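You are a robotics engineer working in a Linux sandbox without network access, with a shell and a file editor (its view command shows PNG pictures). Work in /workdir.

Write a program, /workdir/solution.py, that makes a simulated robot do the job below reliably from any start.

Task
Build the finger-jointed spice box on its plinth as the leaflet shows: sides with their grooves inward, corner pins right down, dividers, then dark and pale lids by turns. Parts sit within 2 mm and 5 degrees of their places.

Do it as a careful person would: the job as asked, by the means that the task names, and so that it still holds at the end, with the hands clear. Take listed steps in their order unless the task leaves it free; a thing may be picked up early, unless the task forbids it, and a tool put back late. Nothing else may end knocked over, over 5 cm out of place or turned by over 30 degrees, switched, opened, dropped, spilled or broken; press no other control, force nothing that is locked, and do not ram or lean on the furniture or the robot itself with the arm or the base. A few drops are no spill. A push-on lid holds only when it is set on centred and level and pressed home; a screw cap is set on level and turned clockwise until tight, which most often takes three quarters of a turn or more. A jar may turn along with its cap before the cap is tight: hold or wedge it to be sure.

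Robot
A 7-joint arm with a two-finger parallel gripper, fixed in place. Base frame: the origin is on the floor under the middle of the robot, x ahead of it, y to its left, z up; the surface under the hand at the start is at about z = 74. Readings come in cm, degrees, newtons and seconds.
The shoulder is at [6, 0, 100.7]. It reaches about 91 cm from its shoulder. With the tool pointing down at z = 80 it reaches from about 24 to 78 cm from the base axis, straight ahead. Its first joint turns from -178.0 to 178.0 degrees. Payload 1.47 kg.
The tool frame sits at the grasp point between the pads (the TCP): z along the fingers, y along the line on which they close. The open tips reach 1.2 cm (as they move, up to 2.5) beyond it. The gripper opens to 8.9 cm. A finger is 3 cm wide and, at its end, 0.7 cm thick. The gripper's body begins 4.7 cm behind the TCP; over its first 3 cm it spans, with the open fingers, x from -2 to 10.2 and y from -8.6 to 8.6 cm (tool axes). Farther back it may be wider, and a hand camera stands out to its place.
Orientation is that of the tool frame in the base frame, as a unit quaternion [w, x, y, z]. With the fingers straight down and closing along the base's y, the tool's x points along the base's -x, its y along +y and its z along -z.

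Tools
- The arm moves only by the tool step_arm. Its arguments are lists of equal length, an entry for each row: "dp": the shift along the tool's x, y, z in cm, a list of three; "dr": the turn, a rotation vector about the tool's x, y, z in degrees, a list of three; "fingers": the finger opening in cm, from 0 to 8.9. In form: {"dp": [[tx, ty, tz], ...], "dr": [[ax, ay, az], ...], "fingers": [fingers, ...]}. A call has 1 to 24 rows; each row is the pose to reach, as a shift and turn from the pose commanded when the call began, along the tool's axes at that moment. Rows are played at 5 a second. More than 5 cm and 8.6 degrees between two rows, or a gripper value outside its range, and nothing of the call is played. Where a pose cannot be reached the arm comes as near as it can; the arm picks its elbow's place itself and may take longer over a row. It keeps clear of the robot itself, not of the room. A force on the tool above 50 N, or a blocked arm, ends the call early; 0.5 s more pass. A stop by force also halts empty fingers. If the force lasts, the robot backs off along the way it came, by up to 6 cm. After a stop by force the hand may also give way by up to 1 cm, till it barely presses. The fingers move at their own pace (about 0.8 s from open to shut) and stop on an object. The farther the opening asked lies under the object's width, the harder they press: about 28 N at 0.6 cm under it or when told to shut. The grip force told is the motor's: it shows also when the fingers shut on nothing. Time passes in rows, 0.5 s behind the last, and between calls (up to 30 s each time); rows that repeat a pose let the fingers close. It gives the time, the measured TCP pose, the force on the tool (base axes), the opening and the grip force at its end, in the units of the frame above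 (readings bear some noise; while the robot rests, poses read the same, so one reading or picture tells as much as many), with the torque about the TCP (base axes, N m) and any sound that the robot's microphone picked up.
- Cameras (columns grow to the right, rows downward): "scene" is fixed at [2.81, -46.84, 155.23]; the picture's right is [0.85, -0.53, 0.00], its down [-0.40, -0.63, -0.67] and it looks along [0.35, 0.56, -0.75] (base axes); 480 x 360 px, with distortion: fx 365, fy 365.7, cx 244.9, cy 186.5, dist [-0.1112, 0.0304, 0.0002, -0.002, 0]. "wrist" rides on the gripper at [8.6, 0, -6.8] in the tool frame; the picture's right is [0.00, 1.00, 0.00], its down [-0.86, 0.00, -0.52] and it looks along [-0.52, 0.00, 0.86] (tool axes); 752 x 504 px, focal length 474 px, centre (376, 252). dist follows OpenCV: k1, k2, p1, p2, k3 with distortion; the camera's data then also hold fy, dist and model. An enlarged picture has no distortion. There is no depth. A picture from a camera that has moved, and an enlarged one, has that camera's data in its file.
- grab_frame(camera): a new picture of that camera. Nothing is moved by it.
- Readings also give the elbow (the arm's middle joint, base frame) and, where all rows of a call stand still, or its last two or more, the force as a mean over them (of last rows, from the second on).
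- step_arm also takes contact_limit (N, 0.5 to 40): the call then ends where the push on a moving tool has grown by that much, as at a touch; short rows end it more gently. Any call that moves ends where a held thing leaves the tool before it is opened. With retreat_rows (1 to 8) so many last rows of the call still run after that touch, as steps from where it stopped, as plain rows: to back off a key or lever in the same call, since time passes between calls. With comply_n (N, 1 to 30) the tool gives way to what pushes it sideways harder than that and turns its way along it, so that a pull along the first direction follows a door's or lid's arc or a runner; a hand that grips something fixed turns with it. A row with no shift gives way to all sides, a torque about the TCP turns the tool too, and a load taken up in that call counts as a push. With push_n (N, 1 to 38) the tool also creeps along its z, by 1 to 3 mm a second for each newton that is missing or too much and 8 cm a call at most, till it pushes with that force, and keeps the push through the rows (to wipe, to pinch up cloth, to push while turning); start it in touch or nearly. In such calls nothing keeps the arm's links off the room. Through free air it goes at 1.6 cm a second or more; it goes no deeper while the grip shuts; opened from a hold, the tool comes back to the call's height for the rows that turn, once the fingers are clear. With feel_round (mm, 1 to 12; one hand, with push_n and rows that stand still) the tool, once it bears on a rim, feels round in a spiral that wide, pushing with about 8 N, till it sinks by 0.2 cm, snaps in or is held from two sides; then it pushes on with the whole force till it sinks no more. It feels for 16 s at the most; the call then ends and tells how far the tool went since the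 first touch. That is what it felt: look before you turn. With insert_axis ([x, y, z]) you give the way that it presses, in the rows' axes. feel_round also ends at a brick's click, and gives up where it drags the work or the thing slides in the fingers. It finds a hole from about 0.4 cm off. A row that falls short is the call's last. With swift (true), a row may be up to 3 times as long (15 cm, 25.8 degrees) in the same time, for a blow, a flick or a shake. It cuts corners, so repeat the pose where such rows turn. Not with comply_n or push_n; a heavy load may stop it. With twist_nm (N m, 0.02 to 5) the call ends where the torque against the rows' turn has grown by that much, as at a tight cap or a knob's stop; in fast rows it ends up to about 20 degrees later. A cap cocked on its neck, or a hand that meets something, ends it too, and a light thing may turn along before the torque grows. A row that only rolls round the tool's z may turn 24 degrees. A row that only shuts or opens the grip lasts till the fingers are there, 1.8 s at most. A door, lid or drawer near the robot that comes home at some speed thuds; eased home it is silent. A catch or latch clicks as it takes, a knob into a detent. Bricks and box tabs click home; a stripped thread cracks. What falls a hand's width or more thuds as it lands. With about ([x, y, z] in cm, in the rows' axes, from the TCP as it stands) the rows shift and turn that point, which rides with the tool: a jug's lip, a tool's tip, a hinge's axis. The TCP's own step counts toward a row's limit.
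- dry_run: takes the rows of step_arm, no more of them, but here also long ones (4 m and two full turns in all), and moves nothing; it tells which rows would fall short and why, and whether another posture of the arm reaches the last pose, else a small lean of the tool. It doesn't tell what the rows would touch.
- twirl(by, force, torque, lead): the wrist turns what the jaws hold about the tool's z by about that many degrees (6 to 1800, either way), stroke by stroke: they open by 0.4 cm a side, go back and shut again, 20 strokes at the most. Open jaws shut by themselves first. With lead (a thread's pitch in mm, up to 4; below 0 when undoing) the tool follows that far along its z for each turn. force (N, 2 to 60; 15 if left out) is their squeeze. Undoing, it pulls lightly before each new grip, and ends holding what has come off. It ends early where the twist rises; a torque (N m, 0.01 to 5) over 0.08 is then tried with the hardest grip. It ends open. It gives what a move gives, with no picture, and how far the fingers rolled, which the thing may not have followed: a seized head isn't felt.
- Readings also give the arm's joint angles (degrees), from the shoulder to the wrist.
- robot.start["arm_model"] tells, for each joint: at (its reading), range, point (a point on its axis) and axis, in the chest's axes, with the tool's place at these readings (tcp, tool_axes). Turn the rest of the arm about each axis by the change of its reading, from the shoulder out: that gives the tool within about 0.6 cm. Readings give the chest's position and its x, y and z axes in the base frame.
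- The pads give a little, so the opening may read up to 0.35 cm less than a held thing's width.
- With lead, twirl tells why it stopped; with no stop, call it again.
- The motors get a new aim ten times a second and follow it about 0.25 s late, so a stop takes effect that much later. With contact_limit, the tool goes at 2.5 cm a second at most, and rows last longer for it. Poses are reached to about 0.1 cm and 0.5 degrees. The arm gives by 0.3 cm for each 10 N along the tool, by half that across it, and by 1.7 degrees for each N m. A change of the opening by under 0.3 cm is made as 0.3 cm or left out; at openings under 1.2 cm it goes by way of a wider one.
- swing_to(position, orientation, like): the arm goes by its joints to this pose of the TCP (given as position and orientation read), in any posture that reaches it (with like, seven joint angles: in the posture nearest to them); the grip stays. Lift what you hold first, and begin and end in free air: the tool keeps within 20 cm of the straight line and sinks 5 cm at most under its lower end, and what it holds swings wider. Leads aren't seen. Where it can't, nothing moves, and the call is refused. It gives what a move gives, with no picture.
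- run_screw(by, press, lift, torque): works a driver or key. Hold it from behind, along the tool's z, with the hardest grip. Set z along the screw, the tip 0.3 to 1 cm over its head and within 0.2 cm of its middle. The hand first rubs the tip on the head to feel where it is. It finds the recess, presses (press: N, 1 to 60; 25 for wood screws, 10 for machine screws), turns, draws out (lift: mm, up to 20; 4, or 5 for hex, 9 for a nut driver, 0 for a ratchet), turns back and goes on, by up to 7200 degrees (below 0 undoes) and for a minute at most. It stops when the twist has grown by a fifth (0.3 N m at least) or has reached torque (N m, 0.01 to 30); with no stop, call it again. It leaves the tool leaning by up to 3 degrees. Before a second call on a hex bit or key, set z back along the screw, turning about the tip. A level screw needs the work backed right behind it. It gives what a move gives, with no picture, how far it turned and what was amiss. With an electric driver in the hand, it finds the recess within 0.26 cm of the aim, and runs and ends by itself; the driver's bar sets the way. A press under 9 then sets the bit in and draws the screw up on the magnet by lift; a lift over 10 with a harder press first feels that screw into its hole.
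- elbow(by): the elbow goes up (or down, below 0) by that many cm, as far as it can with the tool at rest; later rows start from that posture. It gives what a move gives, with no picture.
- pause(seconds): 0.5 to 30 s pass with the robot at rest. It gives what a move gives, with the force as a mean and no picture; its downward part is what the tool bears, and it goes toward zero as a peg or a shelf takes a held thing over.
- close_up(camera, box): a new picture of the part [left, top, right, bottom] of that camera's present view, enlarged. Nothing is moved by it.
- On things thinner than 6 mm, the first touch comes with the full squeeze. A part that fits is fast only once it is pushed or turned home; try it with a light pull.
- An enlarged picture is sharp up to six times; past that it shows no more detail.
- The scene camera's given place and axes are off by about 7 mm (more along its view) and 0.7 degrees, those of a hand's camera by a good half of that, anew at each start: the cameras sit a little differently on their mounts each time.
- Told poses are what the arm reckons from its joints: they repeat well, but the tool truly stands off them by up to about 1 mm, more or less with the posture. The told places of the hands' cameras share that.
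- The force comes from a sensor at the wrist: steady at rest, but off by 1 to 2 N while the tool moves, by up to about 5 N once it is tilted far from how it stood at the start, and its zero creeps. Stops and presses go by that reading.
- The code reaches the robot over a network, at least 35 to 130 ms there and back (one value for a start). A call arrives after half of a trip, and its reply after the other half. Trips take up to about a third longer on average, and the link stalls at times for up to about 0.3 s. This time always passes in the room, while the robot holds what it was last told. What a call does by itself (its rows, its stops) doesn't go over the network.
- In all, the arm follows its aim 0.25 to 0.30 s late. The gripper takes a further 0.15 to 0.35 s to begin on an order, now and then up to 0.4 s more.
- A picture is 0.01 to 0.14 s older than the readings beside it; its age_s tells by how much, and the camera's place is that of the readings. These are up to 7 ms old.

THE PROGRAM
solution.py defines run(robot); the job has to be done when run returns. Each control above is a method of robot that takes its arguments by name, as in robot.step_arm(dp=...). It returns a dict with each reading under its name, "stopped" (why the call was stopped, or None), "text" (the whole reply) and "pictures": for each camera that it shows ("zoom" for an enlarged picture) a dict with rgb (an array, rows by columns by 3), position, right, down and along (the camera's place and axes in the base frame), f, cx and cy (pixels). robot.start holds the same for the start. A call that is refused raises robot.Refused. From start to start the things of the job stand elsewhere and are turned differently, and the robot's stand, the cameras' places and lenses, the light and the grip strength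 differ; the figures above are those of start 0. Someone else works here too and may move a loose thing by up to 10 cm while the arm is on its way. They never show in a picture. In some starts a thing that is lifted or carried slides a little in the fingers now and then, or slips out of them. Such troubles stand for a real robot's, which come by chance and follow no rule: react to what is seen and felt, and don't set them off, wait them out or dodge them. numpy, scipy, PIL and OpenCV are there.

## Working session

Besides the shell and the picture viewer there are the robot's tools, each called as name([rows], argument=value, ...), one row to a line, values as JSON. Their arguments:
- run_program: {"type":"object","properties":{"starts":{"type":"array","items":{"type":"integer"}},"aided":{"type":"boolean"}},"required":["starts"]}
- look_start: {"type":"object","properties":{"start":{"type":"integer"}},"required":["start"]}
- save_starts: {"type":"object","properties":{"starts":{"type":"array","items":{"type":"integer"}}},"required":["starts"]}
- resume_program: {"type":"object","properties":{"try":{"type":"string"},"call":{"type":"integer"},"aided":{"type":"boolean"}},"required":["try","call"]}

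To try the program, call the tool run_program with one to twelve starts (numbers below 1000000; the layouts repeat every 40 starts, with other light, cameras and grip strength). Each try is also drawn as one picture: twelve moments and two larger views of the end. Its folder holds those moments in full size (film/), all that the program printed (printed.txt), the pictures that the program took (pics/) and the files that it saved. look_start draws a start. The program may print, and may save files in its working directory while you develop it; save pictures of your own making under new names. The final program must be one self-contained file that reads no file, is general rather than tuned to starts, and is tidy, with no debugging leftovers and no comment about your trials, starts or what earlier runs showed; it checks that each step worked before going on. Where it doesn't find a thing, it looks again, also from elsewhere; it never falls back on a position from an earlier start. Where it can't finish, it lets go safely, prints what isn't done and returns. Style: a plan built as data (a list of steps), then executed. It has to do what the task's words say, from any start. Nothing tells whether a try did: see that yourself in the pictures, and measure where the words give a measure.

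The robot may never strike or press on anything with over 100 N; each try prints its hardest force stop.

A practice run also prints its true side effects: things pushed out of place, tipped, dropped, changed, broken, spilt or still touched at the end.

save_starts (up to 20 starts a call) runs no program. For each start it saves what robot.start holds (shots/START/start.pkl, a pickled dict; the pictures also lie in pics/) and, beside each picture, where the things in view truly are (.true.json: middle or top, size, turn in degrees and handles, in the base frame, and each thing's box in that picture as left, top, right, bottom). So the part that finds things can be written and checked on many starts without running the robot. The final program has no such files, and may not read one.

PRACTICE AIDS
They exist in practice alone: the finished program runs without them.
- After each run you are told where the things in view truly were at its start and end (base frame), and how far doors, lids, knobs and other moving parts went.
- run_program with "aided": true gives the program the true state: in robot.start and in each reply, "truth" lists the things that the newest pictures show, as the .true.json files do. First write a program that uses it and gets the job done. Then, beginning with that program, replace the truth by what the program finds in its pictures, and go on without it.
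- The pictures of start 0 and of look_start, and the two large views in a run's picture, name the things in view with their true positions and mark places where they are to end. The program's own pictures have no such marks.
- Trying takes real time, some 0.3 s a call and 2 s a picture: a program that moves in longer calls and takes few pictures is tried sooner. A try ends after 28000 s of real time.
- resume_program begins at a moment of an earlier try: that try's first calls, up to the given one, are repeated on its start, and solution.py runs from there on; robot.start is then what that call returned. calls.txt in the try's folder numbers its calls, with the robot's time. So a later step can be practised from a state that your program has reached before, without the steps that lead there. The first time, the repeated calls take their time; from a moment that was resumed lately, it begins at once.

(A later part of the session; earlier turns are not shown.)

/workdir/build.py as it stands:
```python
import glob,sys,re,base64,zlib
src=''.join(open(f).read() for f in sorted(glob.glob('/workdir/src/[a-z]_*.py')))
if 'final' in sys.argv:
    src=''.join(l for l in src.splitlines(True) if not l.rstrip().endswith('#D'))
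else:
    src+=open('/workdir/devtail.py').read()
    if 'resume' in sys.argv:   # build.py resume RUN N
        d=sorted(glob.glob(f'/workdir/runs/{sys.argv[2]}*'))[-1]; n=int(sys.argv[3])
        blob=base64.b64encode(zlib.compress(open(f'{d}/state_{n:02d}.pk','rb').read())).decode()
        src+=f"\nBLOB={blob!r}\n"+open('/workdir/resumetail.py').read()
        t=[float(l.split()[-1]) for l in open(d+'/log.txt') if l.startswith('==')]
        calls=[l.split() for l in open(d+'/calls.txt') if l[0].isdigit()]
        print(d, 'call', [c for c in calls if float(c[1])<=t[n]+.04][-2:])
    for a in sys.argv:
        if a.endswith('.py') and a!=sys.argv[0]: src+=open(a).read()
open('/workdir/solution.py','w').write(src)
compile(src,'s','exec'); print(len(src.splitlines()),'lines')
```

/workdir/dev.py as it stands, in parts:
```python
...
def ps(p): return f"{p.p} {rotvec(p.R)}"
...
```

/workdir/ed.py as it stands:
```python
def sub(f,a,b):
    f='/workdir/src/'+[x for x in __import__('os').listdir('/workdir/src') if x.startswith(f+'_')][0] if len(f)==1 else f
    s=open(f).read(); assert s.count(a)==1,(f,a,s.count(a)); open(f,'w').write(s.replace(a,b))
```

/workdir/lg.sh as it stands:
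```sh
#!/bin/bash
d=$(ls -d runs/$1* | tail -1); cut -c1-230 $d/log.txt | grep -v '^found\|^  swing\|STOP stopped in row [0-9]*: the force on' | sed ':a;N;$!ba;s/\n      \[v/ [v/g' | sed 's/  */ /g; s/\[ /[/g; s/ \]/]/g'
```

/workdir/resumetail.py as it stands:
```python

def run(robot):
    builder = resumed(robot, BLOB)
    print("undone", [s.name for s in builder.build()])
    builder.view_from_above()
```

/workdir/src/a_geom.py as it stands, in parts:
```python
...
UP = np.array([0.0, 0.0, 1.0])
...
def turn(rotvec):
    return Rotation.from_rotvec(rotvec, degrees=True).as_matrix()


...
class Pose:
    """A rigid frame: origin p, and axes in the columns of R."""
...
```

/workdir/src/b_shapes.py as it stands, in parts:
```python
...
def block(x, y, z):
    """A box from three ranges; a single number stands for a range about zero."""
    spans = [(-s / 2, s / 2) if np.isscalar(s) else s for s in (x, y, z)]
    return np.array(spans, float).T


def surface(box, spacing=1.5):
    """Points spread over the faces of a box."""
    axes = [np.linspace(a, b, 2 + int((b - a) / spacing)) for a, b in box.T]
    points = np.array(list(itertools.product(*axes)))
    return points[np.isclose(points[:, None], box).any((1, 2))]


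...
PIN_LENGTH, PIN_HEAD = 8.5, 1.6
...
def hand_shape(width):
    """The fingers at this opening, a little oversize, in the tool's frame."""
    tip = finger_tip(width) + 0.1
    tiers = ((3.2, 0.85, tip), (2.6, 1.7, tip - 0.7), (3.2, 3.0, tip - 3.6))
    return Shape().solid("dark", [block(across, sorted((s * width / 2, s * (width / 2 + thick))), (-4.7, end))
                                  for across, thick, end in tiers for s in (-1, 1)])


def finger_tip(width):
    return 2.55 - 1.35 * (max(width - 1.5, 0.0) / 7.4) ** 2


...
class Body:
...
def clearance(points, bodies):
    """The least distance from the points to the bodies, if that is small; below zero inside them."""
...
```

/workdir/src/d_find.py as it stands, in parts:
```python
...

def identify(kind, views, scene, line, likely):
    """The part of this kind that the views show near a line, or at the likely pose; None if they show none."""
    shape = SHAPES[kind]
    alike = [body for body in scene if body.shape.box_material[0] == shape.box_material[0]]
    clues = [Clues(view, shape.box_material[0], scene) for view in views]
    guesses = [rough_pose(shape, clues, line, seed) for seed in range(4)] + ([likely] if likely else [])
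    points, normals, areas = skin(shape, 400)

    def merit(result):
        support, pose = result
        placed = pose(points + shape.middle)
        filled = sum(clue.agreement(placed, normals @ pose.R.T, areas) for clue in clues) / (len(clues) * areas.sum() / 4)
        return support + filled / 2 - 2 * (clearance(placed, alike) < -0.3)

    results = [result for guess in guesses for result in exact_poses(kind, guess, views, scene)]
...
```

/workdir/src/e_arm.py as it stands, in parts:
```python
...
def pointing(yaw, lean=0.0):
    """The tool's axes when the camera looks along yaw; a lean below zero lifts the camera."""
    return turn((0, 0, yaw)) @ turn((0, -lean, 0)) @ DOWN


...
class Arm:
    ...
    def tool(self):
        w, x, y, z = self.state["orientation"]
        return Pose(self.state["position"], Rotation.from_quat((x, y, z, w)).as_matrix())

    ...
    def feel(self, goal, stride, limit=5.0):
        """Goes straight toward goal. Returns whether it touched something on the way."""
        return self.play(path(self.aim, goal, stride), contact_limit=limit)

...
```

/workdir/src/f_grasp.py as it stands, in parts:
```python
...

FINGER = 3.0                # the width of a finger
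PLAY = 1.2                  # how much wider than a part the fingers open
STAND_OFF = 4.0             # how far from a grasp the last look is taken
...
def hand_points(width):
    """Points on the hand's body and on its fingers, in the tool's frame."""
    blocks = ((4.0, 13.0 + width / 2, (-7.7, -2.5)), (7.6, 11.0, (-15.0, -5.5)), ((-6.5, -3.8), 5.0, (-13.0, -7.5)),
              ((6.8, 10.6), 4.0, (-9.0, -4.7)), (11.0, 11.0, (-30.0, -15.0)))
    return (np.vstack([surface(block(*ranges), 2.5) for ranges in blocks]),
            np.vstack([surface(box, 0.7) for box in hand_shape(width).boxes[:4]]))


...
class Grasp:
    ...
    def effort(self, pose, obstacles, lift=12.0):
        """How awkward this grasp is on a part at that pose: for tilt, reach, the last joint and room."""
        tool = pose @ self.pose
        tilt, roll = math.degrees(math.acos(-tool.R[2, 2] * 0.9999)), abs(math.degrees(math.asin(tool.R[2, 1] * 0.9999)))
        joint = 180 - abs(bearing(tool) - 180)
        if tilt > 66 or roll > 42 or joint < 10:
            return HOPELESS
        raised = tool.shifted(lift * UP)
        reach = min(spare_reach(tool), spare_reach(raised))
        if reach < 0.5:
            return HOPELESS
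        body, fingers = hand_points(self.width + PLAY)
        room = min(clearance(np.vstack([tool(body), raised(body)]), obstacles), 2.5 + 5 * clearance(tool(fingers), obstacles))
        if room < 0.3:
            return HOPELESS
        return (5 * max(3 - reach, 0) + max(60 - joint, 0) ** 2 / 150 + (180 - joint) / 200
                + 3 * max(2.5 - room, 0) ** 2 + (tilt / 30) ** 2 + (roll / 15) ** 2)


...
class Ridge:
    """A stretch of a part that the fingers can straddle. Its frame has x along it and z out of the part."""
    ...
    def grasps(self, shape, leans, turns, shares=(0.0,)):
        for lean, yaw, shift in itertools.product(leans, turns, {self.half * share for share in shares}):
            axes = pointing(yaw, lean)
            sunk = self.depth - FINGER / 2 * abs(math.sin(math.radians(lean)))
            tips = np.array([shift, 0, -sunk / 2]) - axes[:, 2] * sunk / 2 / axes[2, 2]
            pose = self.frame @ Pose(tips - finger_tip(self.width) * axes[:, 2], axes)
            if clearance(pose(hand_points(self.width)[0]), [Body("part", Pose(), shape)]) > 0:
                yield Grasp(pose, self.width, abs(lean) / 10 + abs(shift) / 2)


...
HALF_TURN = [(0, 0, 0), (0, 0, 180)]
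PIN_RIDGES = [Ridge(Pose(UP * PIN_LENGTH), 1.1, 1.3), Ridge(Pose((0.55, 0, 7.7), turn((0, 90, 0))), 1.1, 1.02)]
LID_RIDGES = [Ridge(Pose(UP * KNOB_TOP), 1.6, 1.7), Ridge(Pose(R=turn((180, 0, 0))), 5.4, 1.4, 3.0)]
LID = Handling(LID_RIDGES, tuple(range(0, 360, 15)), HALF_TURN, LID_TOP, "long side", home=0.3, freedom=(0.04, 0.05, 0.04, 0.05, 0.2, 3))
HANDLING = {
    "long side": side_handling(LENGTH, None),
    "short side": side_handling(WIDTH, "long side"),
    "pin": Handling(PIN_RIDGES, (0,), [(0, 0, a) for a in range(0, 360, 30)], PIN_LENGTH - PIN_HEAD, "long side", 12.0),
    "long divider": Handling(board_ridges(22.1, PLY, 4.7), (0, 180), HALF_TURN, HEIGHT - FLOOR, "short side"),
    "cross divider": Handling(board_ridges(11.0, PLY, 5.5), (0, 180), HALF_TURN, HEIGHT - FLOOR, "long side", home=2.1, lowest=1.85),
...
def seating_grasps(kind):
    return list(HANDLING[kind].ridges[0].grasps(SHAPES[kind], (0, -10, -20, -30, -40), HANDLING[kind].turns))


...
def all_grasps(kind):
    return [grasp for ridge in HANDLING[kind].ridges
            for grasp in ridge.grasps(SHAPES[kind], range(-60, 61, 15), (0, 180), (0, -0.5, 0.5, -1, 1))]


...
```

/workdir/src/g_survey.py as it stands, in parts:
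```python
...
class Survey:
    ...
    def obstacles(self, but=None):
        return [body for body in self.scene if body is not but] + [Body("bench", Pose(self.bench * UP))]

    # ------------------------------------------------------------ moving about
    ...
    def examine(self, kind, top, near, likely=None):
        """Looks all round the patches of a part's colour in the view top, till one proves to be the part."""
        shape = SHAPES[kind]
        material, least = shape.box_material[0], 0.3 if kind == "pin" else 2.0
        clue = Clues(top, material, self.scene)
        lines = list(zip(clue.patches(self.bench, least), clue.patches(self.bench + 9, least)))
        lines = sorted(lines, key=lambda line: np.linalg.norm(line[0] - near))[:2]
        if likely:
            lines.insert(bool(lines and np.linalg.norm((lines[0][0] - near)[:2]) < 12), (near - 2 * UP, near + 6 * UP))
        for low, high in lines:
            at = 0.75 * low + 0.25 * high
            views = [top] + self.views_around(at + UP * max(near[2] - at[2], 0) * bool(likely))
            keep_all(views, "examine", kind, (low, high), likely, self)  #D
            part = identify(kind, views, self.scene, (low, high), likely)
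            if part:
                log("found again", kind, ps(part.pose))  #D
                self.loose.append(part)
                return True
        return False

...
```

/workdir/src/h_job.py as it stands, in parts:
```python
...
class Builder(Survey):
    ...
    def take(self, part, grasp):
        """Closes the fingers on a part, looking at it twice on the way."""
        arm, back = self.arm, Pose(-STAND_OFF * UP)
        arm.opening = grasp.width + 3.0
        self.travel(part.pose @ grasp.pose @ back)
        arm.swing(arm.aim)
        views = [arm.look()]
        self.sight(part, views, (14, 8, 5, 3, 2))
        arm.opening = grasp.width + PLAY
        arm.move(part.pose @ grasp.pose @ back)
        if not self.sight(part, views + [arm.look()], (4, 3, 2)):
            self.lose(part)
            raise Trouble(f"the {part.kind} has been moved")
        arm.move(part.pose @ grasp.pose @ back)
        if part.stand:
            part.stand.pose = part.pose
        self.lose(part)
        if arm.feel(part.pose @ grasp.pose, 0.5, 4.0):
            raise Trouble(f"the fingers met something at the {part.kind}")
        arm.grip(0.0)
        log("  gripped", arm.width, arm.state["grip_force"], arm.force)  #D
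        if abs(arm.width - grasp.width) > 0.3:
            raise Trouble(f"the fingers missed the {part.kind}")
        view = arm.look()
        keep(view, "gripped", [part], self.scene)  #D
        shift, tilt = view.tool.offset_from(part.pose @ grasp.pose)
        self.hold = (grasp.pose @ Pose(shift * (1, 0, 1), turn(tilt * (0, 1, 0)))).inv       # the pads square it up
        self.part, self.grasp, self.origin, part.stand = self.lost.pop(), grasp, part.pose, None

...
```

View /workdir/start0/pics/000_scene.png

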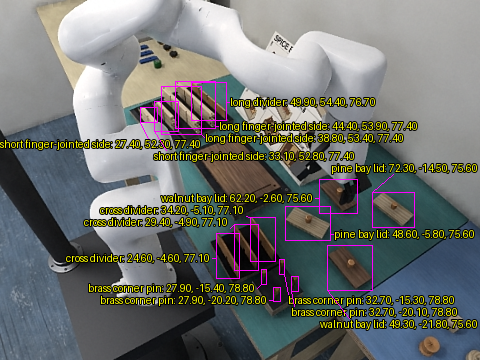

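```bash
cd /workdir && ls runs | tail -20; ls runs/017_start1 | head -50; ./lg.sh 017_start6 | head -150
```

```text
009_start0
010_start0
011_start0
012_start1
013_start1
014_start1
015_start0
015_start1
015_start2
015_start3
016_start4
016_start5
016_start6
016_start7
017_start1
017_start5
017_start6
017_start7
018_start5
018_start7
calls.txt
film
film.png
log.txt
pics
printed.txt
solution.py
state_00.pk
state_01.pk
state_02.pk
state_03.pk
state_04.pk
state_05.pk
state_06.pk
state_07.pk
state_08.pk
state_09.pk
state_10.pk
state_11.pk
state_12.pk
state_13.pk
state_14.pk
state_15.pk
state_16.pk
v001_search.pk
v002_search.pk
v003_search.pk
v004_sight.pk
v005_sight.pk
v006_gripped.pk
v007_examine.pk
v008_sight.pk
v009_sight.pk
v010_gripped.pk
v011_examine.pk
v012_sight.pk
v013_sight.pk
v014_gripped.pk
v015_examine.pk
v016_sight.pk
v017_sight.pk
v018_examine.pk
v019_sight.pk
v020_sight.pk
v021_examine.pk
v022_sight.pk
v023_sight.pk
v024_examine.pk
v025_sight.pk
v026_sight.pk
calibrated [41.77 10.26 76.18] [-0. 0. 90.] [-0.2 0.03 -0.32] [-0.1 -0. 0.4] dict_values([np.float64(0.98272479993968)]) [v001] [v002] [v003]
== DROP cross divider 59.8
 (state 0)
choice 0.4 True [36.56 -13.54 74.39] [-0. -0. 90.2] grasp [0. 0. 5.65] [0. 180. 0.] 0.5 goal [0. 0. 0.5] [0. -0. 90.]
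 sight 0.94 [-0.09 0.01 0.] [-0.1 0.01 -0.14] [v004]
 sight 0.98 [0.01 -0.01 -0.01] [-0.19 0.15 0.03] [v005]
 gripped 0.48 25.9 [0. -0.2 0.1] [v006]
 SOUND : thud
DROPPED cross divider [38.29 -5.42 91.18] in box frame [-15.68 3.49 15.]
== try 0 cross divider 82.7
 (state 1)
 examine cross divider [38.31 -5.42 75.17] [v007]
 identify [(0.49, 0.16), (0.97, 0.22), (0.54, 0.17), (0.97, 0.22), (0.26, -0.07)]
 level 0.975 0.978 0.118
 truth [([26.9, -13.6, 77.1], -90.0, 0), ([31.7, -13.6, 77.1], -90.0, 0), ([37.4, -9.9, 78.5], -90.0, 0)]
choice 0.4 True [37.36 -9.92 75.7] [-0. -0. 90.1] grasp [0. 0. 5.65] [0. 180. 0.] 0.5 goal [0. 0. 0.5] [0. -0. 90.]
 sight 0.87 [-0.02 -0.01 -0.01] [-0.43 -0.02 -0.05] [v008]
 sight 0.91 [0.01 -0.01 -0.01] [0.09 -0.09 0.15] [v009]
 gripped 0.48 25.6 [0. -0.6 0.2] [v010]
 put down 0 1.287 [-0.3 -0.1 0.2] 0.48
 put down 0.1 -0.093 [0. -0.7 0.3] 0.48
== try 1 cross divider 150.8
 (state 2)
 examine cross divider [36.45 -13.73 73.98] [v011]
 identify [(1.0, 0.18), (1.0, 0.18), (0.99, 0.18), (0.99, 0.18), (1.0, 0.18)]
 level 0.995 0.994 0.149
 truth [([26.9, -13.6, 77.1], -90.0, 0), ([31.7, -13.6, 77.1], -90.0, 0), ([36.5, -13.7, 77.1], -90.0, 0)]
choice 0.4 True [36.47 -13.65 74.28] [-0. -0. 90.1] grasp [0. 0. 5.65] [0. 180. 0.] 0.5 goal [0. 0. 0.5] [0. -0. 90.]
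== DROP pin 175.3
 (state 3)
choice 0.0 True [25.84 -30.34 74.57] [0. -0. 120.] grasp [0. 0. 9.75] [0. 180. 0.] 1.1 goal [11.45 5.9 -0.9] [-0. 0. 120.]
 sight 0.95 [-0.02 0.09 -0.01] [0.01 -0.05 -0.] [v012]
 sight 0.96 [-0. 0.01 -0.01] [0.05 -0.05 -0.] [v013]
 gripped 1.08 26.9 [-0.2 -0.2 -0.3] [v014]
DROPPED pin [27.04 -27.11 95.16] in box frame [-37.36 14.74 18.98]
== try 0 pin 208.3
 (state 4)
 examine pin [28.69 -17.66 73.98] [v015]
 identify [(0.88, 0.54), (0.88, 0.54), (0.88, 0.53), (0.89, 0.56), (0.12, -0.16)]
 level 0.886 0.882 0.598
 truth [([25.8, -25.6, 78.8], -90.0, 0), ([30.6, -25.7, 78.8], -90.0, 0), ([28.6, -17.9, 76.1], -174.0, 90), ([30.6, -30.5, 78.8], -90.0, 0), ([46.2, -15.8, 75.6], -82.0, 0), ([63.1, -32.2, 75.6], -137.0, 0)]
choice 100.0 True [28.14 -13.68 76.02] [73.7 -66.3 73.7] grasp [0. 0. 9.75] [0. 180. 0.] 1.1 goal [11.45 5.9 -0.9] [-0. 0. 120.]
TROUBLE the pin cannot be taken as it lies
== DROP long divider 247.3
 (state 5)
choice 4.4 True [52.07 44.55 74.32] [0. 0. -87.9] grasp [0. 0. 4.85] [0. 180. 0.] 0.5 goal [0. 0. 0.5] [0. 0. 180.]
 sight 1.0 [-0. 0.03 0.01] [0.02 -0.03 -0.04] [v016]
 sight 0.98 [-0.02 0.01 0.01] [0.02 -0.01 -0.07] [v017]
 gripped 0.48 25.8 [0. -0.2 0.1] [v018]
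 SOUND : thud
DROPPED long divider [50.48 39.11 90.37] in box frame [28.85 -8.72 14.19]
== try 0 long divider 274.2
 (state 6)
 examine long divider [51.15 48.16 73.98] [v019]
 identify [(0.98, 0.29), (0.56, 0.27), (0.53, 0.21), (0.52, 0.23), (0.25, 0.04)]
 level 0.979 0.979 0.265
 truth [([51.3, 41.5, 78.1], -88.0, 0)]
choice 0.6 True [51.25 41.56 75.71] [0. -0. -88.1] grasp [0. 0. 4.85] [0. 180. 0.] 0.5 goal [0. 0. 0.5] [0. 0. 180.]
 sight 0.99 [-0.03 0.01 0.01] [-0.05 -0.08 -0.1] [v020]
 sight 0.99 [-0.01 -0. 0.02] [-0.08 0.04 0.01] [v021]
 gripped 0.53 26.0 [0. -0.1 -0.1] [v022]
 put down 0 -0.022 [-0.6 -0.5 0.7] 0.53
== try 1 long divider 355.4
 (state 7)
 examine long divider [52.25 38.39 73.98] [v023]
 identify [(0.93, 0.19), (0.67, 0.14), (0.52, 0.09), (0.93, 0.19), (0.93, 0.19)]
 level 0.931 0.93 0.423
 truth [([52.1, 44.6, 76.7], -88.0, 0)]
choice 4.8 True [52.05 44.62 74.28] [0. -0. -88.] grasp [0. 0. 4.85] [0. 180. 0.] 0.5 goal [0. 0. 0.5] [0. 0. 180.]
== DROP long side 384.3
 (state 8)
choice 0.6 True [40.87 44.13 74.3] [-0. -0. 92.2] grasp [0. 0. 6.15] [180. -0. 0.] 1.4 goal [0. -5.9 0.] [0. 0. 0.]
 sight 0.98 [-0.01 -0.01 0.01] [0.03 -0.01 -0.08] [v024]
 sight 0.98 [0.02 -0. 0.01] [0.07 0. -0.03] [v025]
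 gripped 1.4 26.5 [0.2 -0.1 -0.5] [v026]
 SOUND : thud
DROPPED long side [41.06 38.77 91.65] in box frame [28.51 0.7 15.47]
== try 0 long side 421.3
 (state 9)
 examine long side [41. 42.13 73.98] [v027]
 identify [(0.95, 0.34), (0.96, 0.33), (0.95, 0.34), (0.95, 0.34), (0.5, 0.24)]
 level 0.952 0.505 3.657
 truth [([41.0, 41.7, 78.2], 92.0, 4), ([46.6, 44.3, 77.4], 92.0, 0)]
choice 0.6 True [40.99 41.55 75.08] [-2.8 2.9 92.4] grasp [0. 0. 6.15] [180. -0. 0.] 1.4 goal [0. -5.9 0.] [0. 0. 0.]
 sight 0.98 [0.01 -0. 0.] [0.04 -0.1 -0.08] [v028]
 sight 0.98 [0.02 0.02 0.02] [0.13 -0.02 0.02] [v029]
 gripped 1.4 27.3 [0.3 -0.1 0.1] [v030]
 put down 0 0.015 [-0.1 -0.5 -0.1] 1.4
== try 1 long side 486.0
 (state 10)
 examine long side [40.89 44.16 73.98] [v031]
 identify [(0.93, 0.3), (0.93, 0.3), (0.93, 0.3), (0.93, 0.3), (0.93, 0.3)]
 level 0.929 0.932 0.18
 truth [([40.9, 44.2, 77.4], 92.0, 0), ([46.6, 44.3, 77.4], 92.0, 0)]
choice 1.8 True [40.89 44.21 74.31] [-0. 0. 92.] grasp [-0.25 0. 6.37] [179.3 -0. 15.7] 1.4 goal [0. -5.9 0.] [0. 0. 0.]
== DROP pale lid 511.7
 (state 11)
choice 0.2 True [46.27 -15.78 73.93] [-0. 0. -82.5] grasp [0. 0. 4.15] [173.9 46.6 0.] 1.6 goal [2.75 0. 5.4] [0. 0. -90.]
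 sight 0.95 [-0.02 -0.05 -0.02] [0.13 0.27 0.03] [v032]
 sight 0.96 [-0.02 -0.01 -0.03] [0.07 0.16 -0.06] [v033]
 gripped 1.56 26.5 [-0.3 -0.2 0.2] [v034]
 SOUND : thud
DROPPED pale lid [44.62 -6.32 89.66] in box frame [-16.58 -2.84 13.48]
== try 0 pale lid 552.4
 (state 12)
 examine pale lid [44.26 -11.5 73.98] [v035]
 identify [(0.99, 0.65), (0.99, 0.66), (0.99, 0.66), (0.99, 0.65), (0.5, 0.18)]
 level 0.99 0.989 1.223
 truth [([44.3, -11.4, 75.6], -90.0, 0), ([63.1, -32.2, 75.6], -137.0, 0)]
choice 100.0 True [44.28 -11.38 75.83] [-126.9 127.7 0.] grasp [0. 0. 4.15] [23.5 -178.5 -0.] 1.6 goal [2.75 0. 5.4] [0. -0. 90.]
TROUBLE the pale lid cannot be taken as it lies
```

```bash
cd /workdir && export OMP_NUM_THREADS=1 && cat > e1.py <<'EOF'
from ed import sub
sub('b','''    return 2.55 - 1.35 * (max(width - 1.5, 0.0) / 7.4) ** 2''','''    """How far the fingers reach beyond the grasp point; they swing on an arc."""
    return 2.63 - 0.0255 * (width - 1.85) ** 2''')
sub('f','''            axes = pointing(yaw, lean)
            sunk = self.depth - FINGER / 2 * abs(math.sin(math.radians(lean)))
            tips = np.array([shift, 0, -sunk / 2]) - axes[:, 2] * sunk / 2 / axes[2, 2]
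            pose = self.frame @ Pose(tips - finger_tip(self.width) * axes[:, 2], axes)
''','''            axes = pointing(yaw, lean)
            pad = (PAD + finger_tip(self.width) * UP) @ axes.T
            level = pad[:, 2].min() + self.depth
            x, y, _ = pad[pad[:, 2] < level].mean(0)
            pose = self.frame @ Pose((shift - x, -y, -level), axes)
''')
sub('f','''FINGER = 3.0                # the width of a finger
''','''PAD = np.mgrid[-1.5:1.5:31j, 0:1, -3:0:31j].reshape(3, -1).T        # points on a pad, from the middle of its end
''')
sub('f','''    return (np.vstack([surface(block(*ranges), 2.5) for ranges in blocks]),
            np.vstack([surface(box, 0.7) for box in hand_shape(width).boxes[:4]]))
''','''    fingers = hand_shape(width).boxes[:4]
    tips = np.vstack([surface(box, 0.2) for box in fingers[:2]])
    return (np.vstack([surface(block(*ranges), 2.5) for ranges in blocks]),
            np.vstack([surface(box, 0.7) for box in fingers] + [tips[tips[:, 2] == tips[:, 2].max()]]))
''')
sub('f','tilt > 66 or roll > 42','tilt > 66 or roll > 48')
sub('f','2.5 + 5 * clearance(tool(fingers), obstacles))','2.5 + 12 * clearance(tool(fingers), obstacles))')
sub('f','''PIN_RIDGES = [Ridge(Pose(UP * PIN_LENGTH), 1.1, 1.3), Ridge(Pose((0.55, 0, 7.7), turn((0, 90, 0))), 1.1, 1.02)]
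''','''PIN_RIDGES = [Ridge(Pose(UP * PIN_LENGTH), 1.1, 1.3), Ridge(Pose((0.55, 0, 7.7), turn((0, 90, 0))), 1.1, 1.02),
              Ridge(Pose((0.285, 0, 3.3), turn((0, 90, 0))), 0.57, 0.55, 1.8)]
''')
sub('d','def identify(kind, views, scene, line, likely):','def identify(kind, views, scene, bench, line, likely):')
sub('d','''    alike = [body for body in scene if body.shape.box_material[0] == shape.box_material[0]]
''','''    alike = [bench] + [body for body in scene if body.shape.box_material[0] == shape.box_material[0]]
''')
sub('d','''        return support + filled / 2 - 2 * (clearance(placed, alike) < -0.3)
''','''        afloat = min(abs(clearance(placed, scene + [bench])), 1.0)
        return support + filled / 2 - 0.15 * afloat - 2 * (clearance(placed, alike) < -0.4)
''')
sub('g','''        return [body for body in self.scene if body is not but] + [Body("bench", Pose(self.bench * UP))]
''','''        return [body for body in self.scene if body is not but] + [Body("bench", Pose(self.bench * UP))]
''')
sub('g','identify(kind, views, self.scene, (low, high), likely)','identify(kind, views, self.scene, Body("bench", Pose(self.bench * UP)), (low, high), likely)')
sub('h','''        if arm.feel(part.pose @ grasp.pose, 0.5, 4.0):
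''','''        if arm.feel(part.pose @ grasp.pose, 0.5, 4.0) and math.dist(arm.aim.p, part.pose(grasp.pose.p)) > 0.3:
''')
EOF
python3 e1.py; cat t12.py; python3 - <<'EOF'
from dev import *
for k in ('pin','dark lid','long side','cross divider'):
    for g in seating_grasps(k)[::max(1,len(HANDLING[k].turns))]: print(k,ps(g.pose))
print([len(all_grasps(k)) for k in HANDLING])
EOF
```

```text
from dev import *
import time
from multiprocessing import Pool
def one(f):
    import io,contextlib
    V,kind,line,likely,S=kept_all(f); o=io.StringIO(); t=time.time()
    with contextlib.redirect_stdout(o): b=identify(kind,V,S,line,likely if 'nolikely' not in sys.argv else None)
    return f"{f[5:]} {kind} {' '.join(o.getvalue().split())} -> {b and (b.middle.round(2), b.pose.R[2].round(3))} {time.time()-t:.0f}s"
fs=[f for a in sys.argv[1:] if a!='nolikely' for f in sorted(glob.glob(f'runs/{a}_examine.pk'))]
with Pool(2) as p:
    for r in p.imap(one,fs): print(r,flush=True)
pin [-0.     0.     9.816] [  0. 180.   0.]
pin [ 0.238  0.    10.036] [  -0. -170.   -0.]
pin [ 0.432  0.    10.171] [  -0. -160.   -0.]
pin [ 0.521  0.    10.215] [  -0. -150.   -0.]
pin [ 0.692  0.    10.168] [  -0. -140.   -0.]
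dark lid [-0.     0.     4.228] [  0. 180.   0.]
dark lid [0.239 0.    4.449] [  -0. -170.   -0.]
dark lid [0.469 0.    4.583] [  -0. -160.   -0.]
dark lid [0.645 0.    4.626] [  -0. -150.   -0.]
dark lid [0.745 0.    4.578] [  -0. -140.   -0.]
long side [0.    0.    6.225] [  0. 180.   0.]
long side [0.208 0.    6.445] [  -0. -170.   -0.]
long side [0.42 0.   6.58] [  -0. -160.   -0.]
long side [0.611 0.    6.623] [  -0. -150.   -0.]
long side [0.744 0.    6.575] [  -0. -140.   -0.]
cross divider [0.    0.    5.684] [  0. 180.   0.]
cross divider [0.201 0.    5.905] [  -0. -170.   -0.]
cross divider [0.406 0.    6.041] [  -0. -160.   -0.]
cross divider [0.59  0.    6.087] [  -0. -150.   -0.]
cross divider [0.717 0.    6.043] [  -0. -140.   -0.]
[268, 336, 126, 286, 336, 108, 108]
```

```bash
cd /workdir && export OMP_NUM_THREADS=1 && sed -i "s/b=identify(kind,V,S,line,/b=identify(kind,V,S,Body('bench',Pose((0,0,73.98))),line,/" t12.py && python3 t12.py '017_start6/v035' '017_start6/v015' '017_start6/v027' '017_start6/v031' '017_start1/v011' && python3 build.py
```

```text
017_start6/v035_examine.pk pale lid identify [(0.96, 0.61), (0.99, -1.49), (0.99, -1.49), (0.96, 0.61), (0.5, 0.08)] level 0.9576867611876354 0.9575078104851815 0.2706742813512395 -> (array([ 44.28, -11.38,  75.58]), array([ 0., -0.,  1.])) 11s
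017_start6/v015_examine.pk pin identify [(0.88, 0.53), (0.88, 0.54), (0.88, 0.52), (0.89, 0.55), (0.12, -0.31)] level 0.8859649122807016 0.8821161587119034 0.5983237784417582 -> (array([ 28.59, -17.91,  76.02]), array([ 1., -0., -0.])) 10s
017_start6/v027_examine.pk long side identify [(0.95, 0.2), (0.96, 0.19), (0.95, 0.2), (0.95, 0.2), (0.5, 0.11)] level 0.9521942232033502 0.5049013226640172 3.656745890619135 -> (array([40.99, 41.74, 78.07]), array([ 0.064,  0.002, -0.998])) 18s
017_start6/v031_examine.pk long side identify [(0.93, 0.17), (0.93, 0.17), (0.93, 0.17), (0.93, 0.17), (0.93, 0.17)] level 0.9290969294632389 0.9321388036861855 0.1804093697364098 -> (array([40.89, 44.21, 77.31]), array([-0., -0.,  1.])) 19s
017_start1/v011_examine.pk cross divider identify [(0.99, 0.04), (0.98, 0.04), (0.55, -1.97), (0.99, 0.04), (0.99, 0.04)] level 0.9857461222468429 0.9857461222468429 0.13401540697303949 -> (array([29.13, -4.87, 76.98]), array([0., 0., 1.])) 10s
1615 lines
```

run_program(starts=[44,45,46,47])

```text
start 44: the program ran to its end; ended at 1043 s after 583 calls; force stops 0; side effects: none; picture: runs/019_start44/film.png
truly, at the start (base frame, cm): long finger-jointed side middle [42.5, 51.7, 77.4], turned 100.0 degrees; short finger-jointed side middle [31.3, 49.8, 77.4], turned 100.0 degrees; long finger-jointed side middle [48.2, 52.7, 77.4], turned 100.0 degrees; short finger-jointed side middle [36.9, 50.7, 77.4], turned 100.0 degrees; long divider middle [53.6, 53.6, 76.7], turned -80.0 degrees; cross divider middle [31.9, -2.2, 77.1], turned -96.0 degrees; cross divider middle [36.6, -2.7, 77.1], turned -96.0 degrees; cross divider middle [41.4, -3.2, 77.1], turned -96.0 degrees; brass corner pin middle [30.7, -19.7, 78.8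], turned -84.0 degrees; brass corner pin middle [35.5, -19.2, 78.8], turned -84.0 degrees; brass corner pin middle [31.2, -24.5, 78.8], turned -84.0 degrees; brass corner pin middle [36.0, -24.0, 78.8], turned -84.0 degrees; walnut bay lid middle [66.8, 1.7, 75.6], turned -125.0 degrees; pine bay lid middle [52.4, -9.0, 75.6], turned -82.0 degrees; walnut bay lid middle [46.5, -21.7, 75.6], turned 153.0 degrees; pine bay lid middle [65.7, -18.0, 75.6], turned 112.0 degrees
truly, at the end (base frame, cm): long finger-jointed side middle [52.9, 20.2, 79.3], turned 90.0 degrees; short finger-jointed side middle [46.9, 8.7, 79.3], turned 0.0 degrees; long finger-jointed side middle [40.9, 20.2, 79.3], turned -90.0 degrees; short finger-jointed side middle [46.9, 31.7, 79.3], turned -180.0 degrees; cross divider middle [46.9, 20.3, 79.5], turned 180.0 degrees; cross divider middle [46.9, 14.7, 79.5], turned 0.0 degrees; cross divider middle [46.9, 25.7, 79.5], turned 0.0 degrees; brass corner pin middle [52.8, 31.7, 79.7], turned -34.0 degrees; brass corner pin middle [41.0, 31.7, 79.6], turned -34.0 degrees; brass corner pin middle [52.8, 8.7, 79.7], turned -56.0 degrees; brass corner pin middle [41.0, 8.8, 79.6], turned -56.0 degrees; walnut bay lid middle [46.9, 17.6, 83.3], turned 0.0 degrees; pine bay lid middle [46.9, 12.0, 83.3], turned 0.0 degrees; walnut bay lid middle [46.9, 28.5, 83.3], turned 180.0 degrees; pine bay lid middle [47.1, 23.0, 83.3], turned 180.0 degrees; walnut plinth middle [46.8, 20.3, 75.8], turned -90.0 degrees
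long divider: the long divider does not go in
the box is built

start 45: the program ran to its end; ended at 811 s after 479 calls; force stops 0; side effects: none; picture: runs/019_start45/film.png
truly, at the start (base frame, cm): long finger-jointed side middle [3.8, 70.8, 77.4], turned 128.0 degrees; short finger-jointed side middle [-5.2, 63.8, 77.4], turned 128.0 degrees; long finger-jointed side middle [8.3, 74.3, 77.4], turned 128.0 degrees; short finger-jointed side middle [-0.7, 67.3, 77.4], turned 128.0 degrees; long divider middle [12.7, 77.6, 76.7], turned -52.0 degrees; cross divider middle [38.0, 22.3, 77.1], turned -35.0 degrees; cross divider middle [40.8, 26.2, 77.1], turned -35.0 degrees; cross divider middle [43.5, 30.2, 77.1], turned -35.0 degrees; brass corner pin middle [42.5, 11.5, 78.8], turned -44.0 degrees; brass corner pin middle [45.8, 15.0, 78.8], turned -44.0 degrees; brass corner pin middle [46.0, 8.2, 78.8], turned -44.0 degrees; brass corner pin middle [49.3, 11.6, 78.8], turned -44.0 degrees; walnut bay lid middle [55.6, 48.6, 75.6], turned -62.0 degrees; pine bay lid middle [50.3, 37.6, 75.6], turned 124.0 degrees; walnut bay lid middle [64.3, 30.4, 75.6], turned -40.0 degrees; pine bay lid middle [73.5, 45.0, 75.6], turned 157.0 degrees
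truly, at the end (base frame, cm): long finger-jointed side middle [33.7, 55.2, 79.3], turned 135.0 degrees; short finger-jointed side middle [21.3, 59.2, 79.3], turned -135.0 degrees; long finger-jointed side middle [25.2, 46.8, 79.3], turned -45.0 degrees; short finger-jointed side middle [37.6, 42.9, 79.3], turned 45.0 degrees; cross divider middle [29.5, 51.0, 79.5], turned 45.0 degrees; cross divider middle [25.5, 54.9, 79.6], turned 45.0 degrees; cross divider middle [33.3, 47.1, 79.6], turned 45.0 degrees; brass corner pin middle [33.4, 38.7, 79.6], turned -32.0 degrees; brass corner pin middle [17.1, 55.0, 79.7], turned -1.0 degrees; brass corner pin middle [25.5, 63.3, 79.7], turned 34.0 degrees; brass corner pin middle [41.8, 47.1, 79.7], turned -31.0 degrees; walnut bay lid middle [31.5, 49.0, 83.3], turned 45.0 degrees; pine bay lid middle [27.5, 53.0, 83.2], turned -135.0 degrees; walnut bay lid middle [23.6, 56.9, 83.3], turned 45.0 degrees; pine bay lid middle [35.4, 45.1, 83.3], turned -135.0 degrees; walnut plinth middle [29.4, 51.0, 75.8], turned -45.0 degrees
the box is built

start 46: the program ran to its end; ended at 847 s after 478 calls; force stops 0; side effects: none; picture: runs/019_start46/film.png
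truly, at the start (base frame, cm): long finger-jointed side middle [40.9, 44.1, 77.4], turned 92.0 degrees; short finger-jointed side middle [29.5, 43.7, 77.4], turned 92.0 degrees; long finger-jointed side middle [46.6, 44.3, 77.4], turned 92.0 degrees; short finger-jointed side middle [35.2, 43.9, 77.4], turned 92.0 degrees; long divider middle [52.1, 44.5, 76.7], turned -88.0 degrees; cross divider middle [27.0, -13.6, 77.1], turned -90.0 degrees; cross divider middle [31.8, -13.6, 77.1], turned -90.0 degrees; cross divider middle [36.6, -13.5, 77.1], turned -90.0 degrees; brass corner pin middle [25.8, -25.6, 78.8], turned -90.0 degrees; brass corner pin middle [30.6, -25.6, 78.8], turned -90.0 degrees; brass corner pin middle [25.8, -30.4, 78.8], turned -90.0 degrees; brass corner pin middle [30.6, -30.4, 78.8], turned -90.0 degrees; walnut bay lid middle [57.6, -18.1, 75.6], turned -124.0 degrees; pine bay lid middle [46.3, -15.8, 75.6], turned -82.0 degrees; walnut bay lid middle [40.8, -29.1, 75.6], turned 132.0 degrees; pine bay lid middle [63.1, -32.2, 75.6], turned -137.0 degrees
truly, at the end (base frame, cm): long finger-jointed side middle [47.9, 10.4, 79.3], turned 90.0 degrees; short finger-jointed side middle [41.9, -1.2, 79.3], turned 0.0 degrees; long finger-jointed side middle [35.9, 10.3, 79.3], turned -90.0 degrees; short finger-jointed side middle [41.9, 21.8, 79.3], turned -180.0 degrees; cross divider middle [41.9, 10.3, 79.5], turned 0.0 degrees; cross divider middle [41.9, 4.9, 79.6], turned 0.0 degrees; brass corner pin middle [47.8, 21.8, 79.7], turned -3.0 degrees; brass corner pin middle [47.8, -1.1, 79.7], turned -32.0 degrees; brass corner pin middle [35.9, 21.8, 79.7], turned 1.0 degrees; brass corner pin middle [36.0, -1.2, 79.6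], turned -33.0 degrees; walnut bay lid middle [41.9, 7.6, 83.3], turned -180.0 degrees; pine bay lid middle [41.9, 13.1, 83.3], turned 0.0 degrees; walnut bay lid middle [41.9, 18.6, 83.2], turned -180.0 degrees; pine bay lid middle [41.9, 2.1, 83.2], turned -180.0 degrees; walnut plinth middle [41.8, 10.3, 75.8], turned -90.0 degrees; small slotted board middle [31.8, -13.6, 74.9], turned -89.0 degrees
the box is built

start 47: the program ran to its end; ended at 810 s after 478 calls; force stops 0; side effects: none; picture: runs/019_start47/film.png
truly, at the start (base frame, cm): long finger-jointed side middle [45.6, 38.4, 77.4], turned 91.0 degrees; short finger-jointed side middle [34.2, 38.3, 77.4], turned 91.0 degrees; long finger-jointed side middle [51.3, 38.5, 77.4], turned 91.0 degrees; short finger-jointed side middle [39.9, 38.4, 77.4], turned 91.0 degrees; long divider middle [56.8, 38.5, 76.7], turned -89.0 degrees; cross divider middle [33.5, -17.7, 77.1], turned -92.0 degrees; cross divider middle [38.3, -17.8, 77.1], turned -92.0 degrees; cross divider middle [43.1, -18.0, 77.1], turned -92.0 degrees; brass corner pin middle [30.7, -32.3, 78.8], turned -95.0 degrees; brass corner pin middle [35.5, -32.7, 78.8], turned -95.0 degrees; brass corner pin middle [30.3, -37.1, 78.8], turned -95.0 degrees; brass corner pin middle [35.1, -37.5, 78.8], turned -95.0 degrees; walnut bay lid middle [69.3, -23.2, 75.6], turned 4.0 degrees; pine bay lid middle [57.1, -16.8, 75.6], turned -71.0 degrees; walnut bay lid middle [47.1, -35.4, 75.6], turned -101.0 degrees; pine bay lid middle [57.5, -31.8, 75.6], turned 76.0 degrees
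truly, at the end (base frame, cm): long finger-jointed side middle [52.8, 5.3, 79.3], turned 90.0 degrees; short finger-jointed side middle [46.9, -6.2, 79.3], turned 0.0 degrees; long finger-jointed side middle [40.9, 5.3, 79.3], turned -90.0 degrees; short finger-jointed side middle [46.9, 16.8, 79.3], turned -180.0 degrees; cross divider middle [47.0, 5.3, 79.5], turned 0.0 degrees; cross divider middle [46.9, 10.8, 79.6], turned 0.0 degrees; brass corner pin middle [52.8, 16.8, 79.7], turned -6.0 degrees; brass corner pin middle [52.8, -6.2, 79.7], turned -34.0 degrees; brass corner pin middle [40.9, 16.8, 79.6], turned -10.0 degrees; brass corner pin middle [41.0, -6.2, 79.7], turned -34.0 degrees; walnut bay lid middle [47.0, 2.5, 83.3], turned 0.0 degrees; pine bay lid middle [46.9, 8.0, 83.2], turned 0.0 degrees; walnut bay lid middle [46.9, 13.6, 83.3], turned 0.0 degrees; pine bay lid middle [46.9, -2.9, 83.3], turned 180.0 degrees; walnut plinth middle [46.8, 5.3, 75.8], turned -90.0 degrees; small slotted board middle [38.3, -17.8, 74.9], turned -92.0 degrees
the box is built
```

```bash
cd /workdir && ./lg.sh 019_start44 | sed -n '/== long divider/,$p' | grep -v "sight\|gripped\|(state\|firm" | cut -c1-200 | head -120
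```

```text
== long divider 485.0
choice 7.1 True [53.59 53.52 74.32] [0. 0. -80.2] grasp [0.41 0. 5.24] [-0. -160. -0.] 0.5 goal [0. -0. 0.5] [0. -0. 180.]
 lined up [0.02 0.01 -0.] [-0.02 0.04 -0.]
 hold 0.58 [0. -0.04 0.] [-0. 0. 0.] box 1.0 [0. 0.02 0.03] [0. 0. 0.] [v061]
 hold 0.58 [0. -0. 0.] [-0. -0. 0.] box 1.0 [-0.03 -0.03 0.02] [0. 0. 0.] [v062]
 lowered (0, 0, 0) True 3.115 [-0.1 -0.6 0.2] [0.02, 0.02, 0.03] aim-tool [0.02 -0.07 0.06]
 hold 0.21 [0. -0.02 0.] [0. -0. 0.] box 1.0 [-0.11 -0.03 -0.] [0. 0. -0.05] [v063]
 lowered (0, 0, 0) True 2.698 [-0.2 -0.8 1.5] [-0.03, 0.04, -0.03] aim-tool [-0.03 -0.05 -0.03]
 hold 0.26 [-0. -0. -0.] [0. -0. 0.] box 0.0 [-0.09 -0.03 0.01] [-0. 0. -0.08] [v064]
 lowered (0, 0.1, 0) True 2.744 [-0.8 -0.8 1.9] [-0.09, -0.01, 0.06] aim-tool [-0.03 -0.04 -0.05]
 hold 0.25 [-0. -0.01 -0.] [0. -0. 0.] box 1.0 [-0.07 -0.04 0.04] [0. 0. -0.08] [v065]
 lowered (0, -0.1, 0) True 2.668 [-0.2 -0.8 1.] [-0.02, -0.01, 0.0] aim-tool [-0.08 -0. -0.02]
 hold 0.27 [-0. 0. 0.] [-0. -0. 0.] box 0.0 [-0.08 -0.03 0.01] [-0. 0. -0.08] [v066]
 lowered (0.1, 0, 0) True 2.715 [-0.3 -0.6 1.1] [-0.04, -0.03, -0.01] aim-tool [-0. -0.05 -0.02]
 hold 0.24 [-0. 0. 0.] [-0. 0. 0.] box 0.0 [-0.09 -0.03 0.03] [-0. 0. -0.08] [v067]
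 lowered (-0.1, 0, 0) True 2.689 [-0.6 -1. 1.3] [0.07, -0.01, -0.01] aim-tool [-0.01 -0.02 -0.04]
 hold 0.26 [-0. 0. 0.] [-0. -0. -0.] box 1.0 [-0.1 -0.01 0.02] [0. 0. -0.04] [v068]
 lowered (0, 0, 0.7) True 2.718 [-0.1 -0.4 1.4] [0.12, 0.02, 0.04] aim-tool [0.02 -0.11 -0.03]
 hold 0.22 [-0. -0. 0.] [0. -0. 0.] box 1.0 [-0.09 0.02 0.04] [-0. 0. 0.13] [v069]
 lowered (0, 0, -0.7) True 2.656 [-0.1 -1.1 1.3] [0.1, 0.02, 0.01] aim-tool [0.02 -0.05 -0.03]
TROUBLE the long divider does not go in
== long divider 592.6
 put down 0 3.782 [-0.2 -0.7 0.5] 0.48
 put down 0.1 2.322 [0.9 -0.6 0.8] 0.52
 put down -0.1 2.392 [2.3 0. -0.5] 0.52
 put down 0.2 2.282 [-0.1 -0.6 0.9] 0.48
 put down -0.2 2.242 [2.5 -0.5 1.1] 0.52
 put down 0.3 2.672 [-1.6 -1.1 0.3] 0.52
 put down -0.3 2.202 [2.8 0.2 0.7] 0.52
 put down 0.4 2.542 [-1. -0.8 0.3] 0.48
 put down -0.4 2.342 [2.5 0.1 -0.2] 0.52
 put down 0.55 2.612 [-1.3 -0.8 0.] 0.48
 put down -0.55 2.522 [0.9 -0.6 0.4] 0.52
 examine long divider [53.77 52.58 73.97] [v070]
 identify [(0.99, 0.15), (0.99, 0.15), (0.99, 0.15), (0.99, 0.15), (0.72, 0.09)]
 level 0.988 0.988 0.048
choice 11.4 True [53.62 52.9 74.2] [0. 0. -79.8] grasp [0.2 0. 5.1] [-0. -170. -0.] 0.5 goal [0. -0. 0.5] [0. 0. 0.]
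 lined up [0.02 -0.04 -0.] [-0.02 -0.01 -0.]
 hold 0.45 [0. 0.03 -0.] [0. -0. 0.] box 1.0 [-0.05 -0. 0.04] [0. 0. 0.08] [v074]
 hold 0.45 [-0. 0. -0.] [0. -0. 0.] box 0.0 [-0.09 -0.01 0.04] [0. 0. 0.09] [v075]
 lowered (0, 0, 0) True -0.092 [-0.3 -0.2 0.9] [0.16, -0.05, 0.03] aim-tool [-0.05 -0.01 -0.03]
 pressed True -0.086 -0.068 [0.1 -0.4 1.1]
== cross divider 1 723.4
choice 0.6 True [31.85 -2.27 74.35] [0. -0. -95.9] grasp [0. 0. 5.68] [0. 180. 0.] 0.5 goal [0. -0. 0.5] [0. -0. 90.]
 lined up [0.02 0.01 -0.] [-0.05 -0.01 -0.01]
 hold 0.51 [0. -0.03 -0.] [-0. 0. 0.] box 0.51 [-0.08 -0.1 0.07] [-0. -0. 0.08] [v079]
 hold 0.41 [-0. -0. 0.] [-0. -0. -0.] box 0.46 [-0.05 -0.08 0.07] [0. -0. 0.03] [v080]
 lowered (0, 0, 0) False 1.869 [-0.2 -0.6 0.5] [0.06, -0.03, 0.01] aim-tool [-0.01 -0.02 -0.02]
 pressed True -0.146 -0.107 [-0.6 -0.4 2.]
== cross divider 2 768.8
choice 0.6 True [41.4 -3.27 74.35] [-0. 0. 84.] grasp [0. 0. 5.68] [0. 180. 0.] 0.5 goal [5.5 -0. 0.5] [0. -0. 90.]
 lined up [0.02 0.01 -0.] [-0.05 -0.01 -0.01]
 hold 0.17 [0. 0.03 -0.] [0. -0. 0.] box 0.44 [-0.04 -0.09 0.06] [-0. -0. -0.02] [v084]
 hold 0.22 [-0. -0. 0.] [0. -0. 0.] box 0.5 [-0.05 -0.08 0.06] [-0. -0. -0.02] [v085]
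 lowered (0, 0, 0) False 1.862 [0. -0.5 0.4] [0.07, -0.02, 0.0] aim-tool [0.01 0.03 -0.01]
 pressed True -0.127 -0.094 [-0.6 -0.8 1.8]
== cross divider 3 812.2
choice 0.6 True [36.62 -2.78 74.35] [-0. -0. 84.] grasp [0. 0. 5.68] [0. 180. 0.] 0.5 goal [-5.5 -0. 0.5] [0. -0. 90.]
 lined up [0.02 0.01 -0.] [-0.04 -0.01 -0.01]
 hold 0.48 [-0. -0.04 0.] [-0. -0. 0.] box 0.11 [-0.05 -0.06 0.03] [-0. -0. 0.03] [v089]
 hold 0.36 [-0. 0. -0.] [-0. -0. -0.] box 0.11 [-0.06 -0.08 0.04] [0. -0. -0.01] [v090]
 lowered (0, 0, 0) False 1.844 [0. -0.6 0.5] [0.1, -0.01, 0.0] aim-tool [-0. -0.04 0.01]
 pressed True -0.087 -0.06 [-0.5 -0.4 1.5]
== dark lid on bay 1 855.5
choice 0.2 True [46.5 -21.81 73.86] [0. 0. -26.8] grasp [0. -0. 4.23] [173.9 46.6 0.] 1.6 goal [8.25 -0. 5.4] [0. 0. -90.]
 lined up [0.05 0.01 -0.01] [-0.02 -0.01 -0.]
 hold 0.59 [-0.03 -0.01 0.05] [-0.03 0.05 0.49] box 0.68 [-0.04 -0.11 0.07] [-0. 0. 0.02] [v094]
 hold 0.56 [-0. 0. -0.01] [-0.05 0.08 -0.04] box 0.71 [0. -0.09 0.06] [-0. 0. 0.04] [v095]
 lowered (0, 0, 0) True -0.127 [-0.6 -0.8 1.] [0.08, -0.07, 0.0] aim-tool [-0.07 -0.02 -0.03]
 pressed True -0.17 -0.146 [-0.5 -0.6 1.4]
== pale lid on bay 2 899.8
choice 0.1 True [65.73 -18. 73.85] [-0. 0. -68.4] grasp [0. -0. 4.23] [173.9 46.6 0.] 1.6 goal [2.75 -0. 5.4] [0. 0. -90.]
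 lined up [0.05 0.01 -0.01] [-0.02 -0.01 -0.]
 hold 0.66 [-0.01 -0. 0.04] [-0.09 0.15 0.28] box 0.65 [-0.03 -0.08 0.05] [-0. 0. 0.] [v099]
 hold 0.65 [0. 0. -0.] [-0.02 0.02 -0.04] box 0.66 [-0.01 -0.11 0.07] [-0. 0. 0.03] [v100]
 lowered (0, 0, 0) True -0.09 [-0.5 -0.7 1.] [0.07, -0.03, 0.01] aim-tool [-0.06 0.02 -0.02]
 pressed True -0.152 -0.128 [-0.3 -0.7 1.6]
== dark lid on bay 3 945.5
choice 0.5 True [66.75 1.73 73.84] [-0. 0. -124.9] grasp [0. -0. 4.23] [173.9 46.6 0.] 1.6 goal [-2.75 -0. 5.4] [0. 0. -90.]
 lined up [0.04 0.01 -0.01] [-0.02 -0.01 -0.]
 hold 0.57 [0.04 -0.05 0.02] [0.08 -0.16 0.41] box 0.36 [-0.03 -0.09 0.07] [0. 0. 0.05] [v104]
 hold 0.5 [-0.01 0. -0.02] [0.01 -0.01 0.1] box 0.36 [-0.02 -0.1 0.04] [0. 0. -0.04] [v105]
 lowered (0, 0, 0) True -0.153 [-0.6 -0.8 1.1] [0.05, -0.01, 0.04] aim-tool [-0.01 -0.01 -0.02]
 pressed True -0.174 -0.156 [0. -0.7 1.3]
== pale lid on bay 4 992.4
choice 0.3 True [52.4 -9.02 73.89] [-0. 0. -81.6] grasp [0. -0. 4.23] [173.9 46.6 0.] 1.6 goal [-8.25 -0. 5.4] [0. 0. -90.]
 lined up [0.04 0.01 -0.01] [-0.02 -0.01 -0.]
 hold 0.8 [0.03 -0.04 0.03] [0.01 -0.03 0.11] box 0.68 [0.01 -0.08 0.05] [0. -0. 0.01] [v109]
 hold 0.77 [0. 0. 0.01] [0. -0.02 -0.01] box 0.7 [0.02 -0.09 0.05] [0. -0. 0.04] [v110]
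 lowered (0, 0, 0) True -0.091 [-0.3 -0.7 1.4] [0.08, 0.0, 0.01] aim-tool [-0.05 0.01 -0.04]
 pressed True -0.202 -0.163 [-0.7 -0.7 2.]
```

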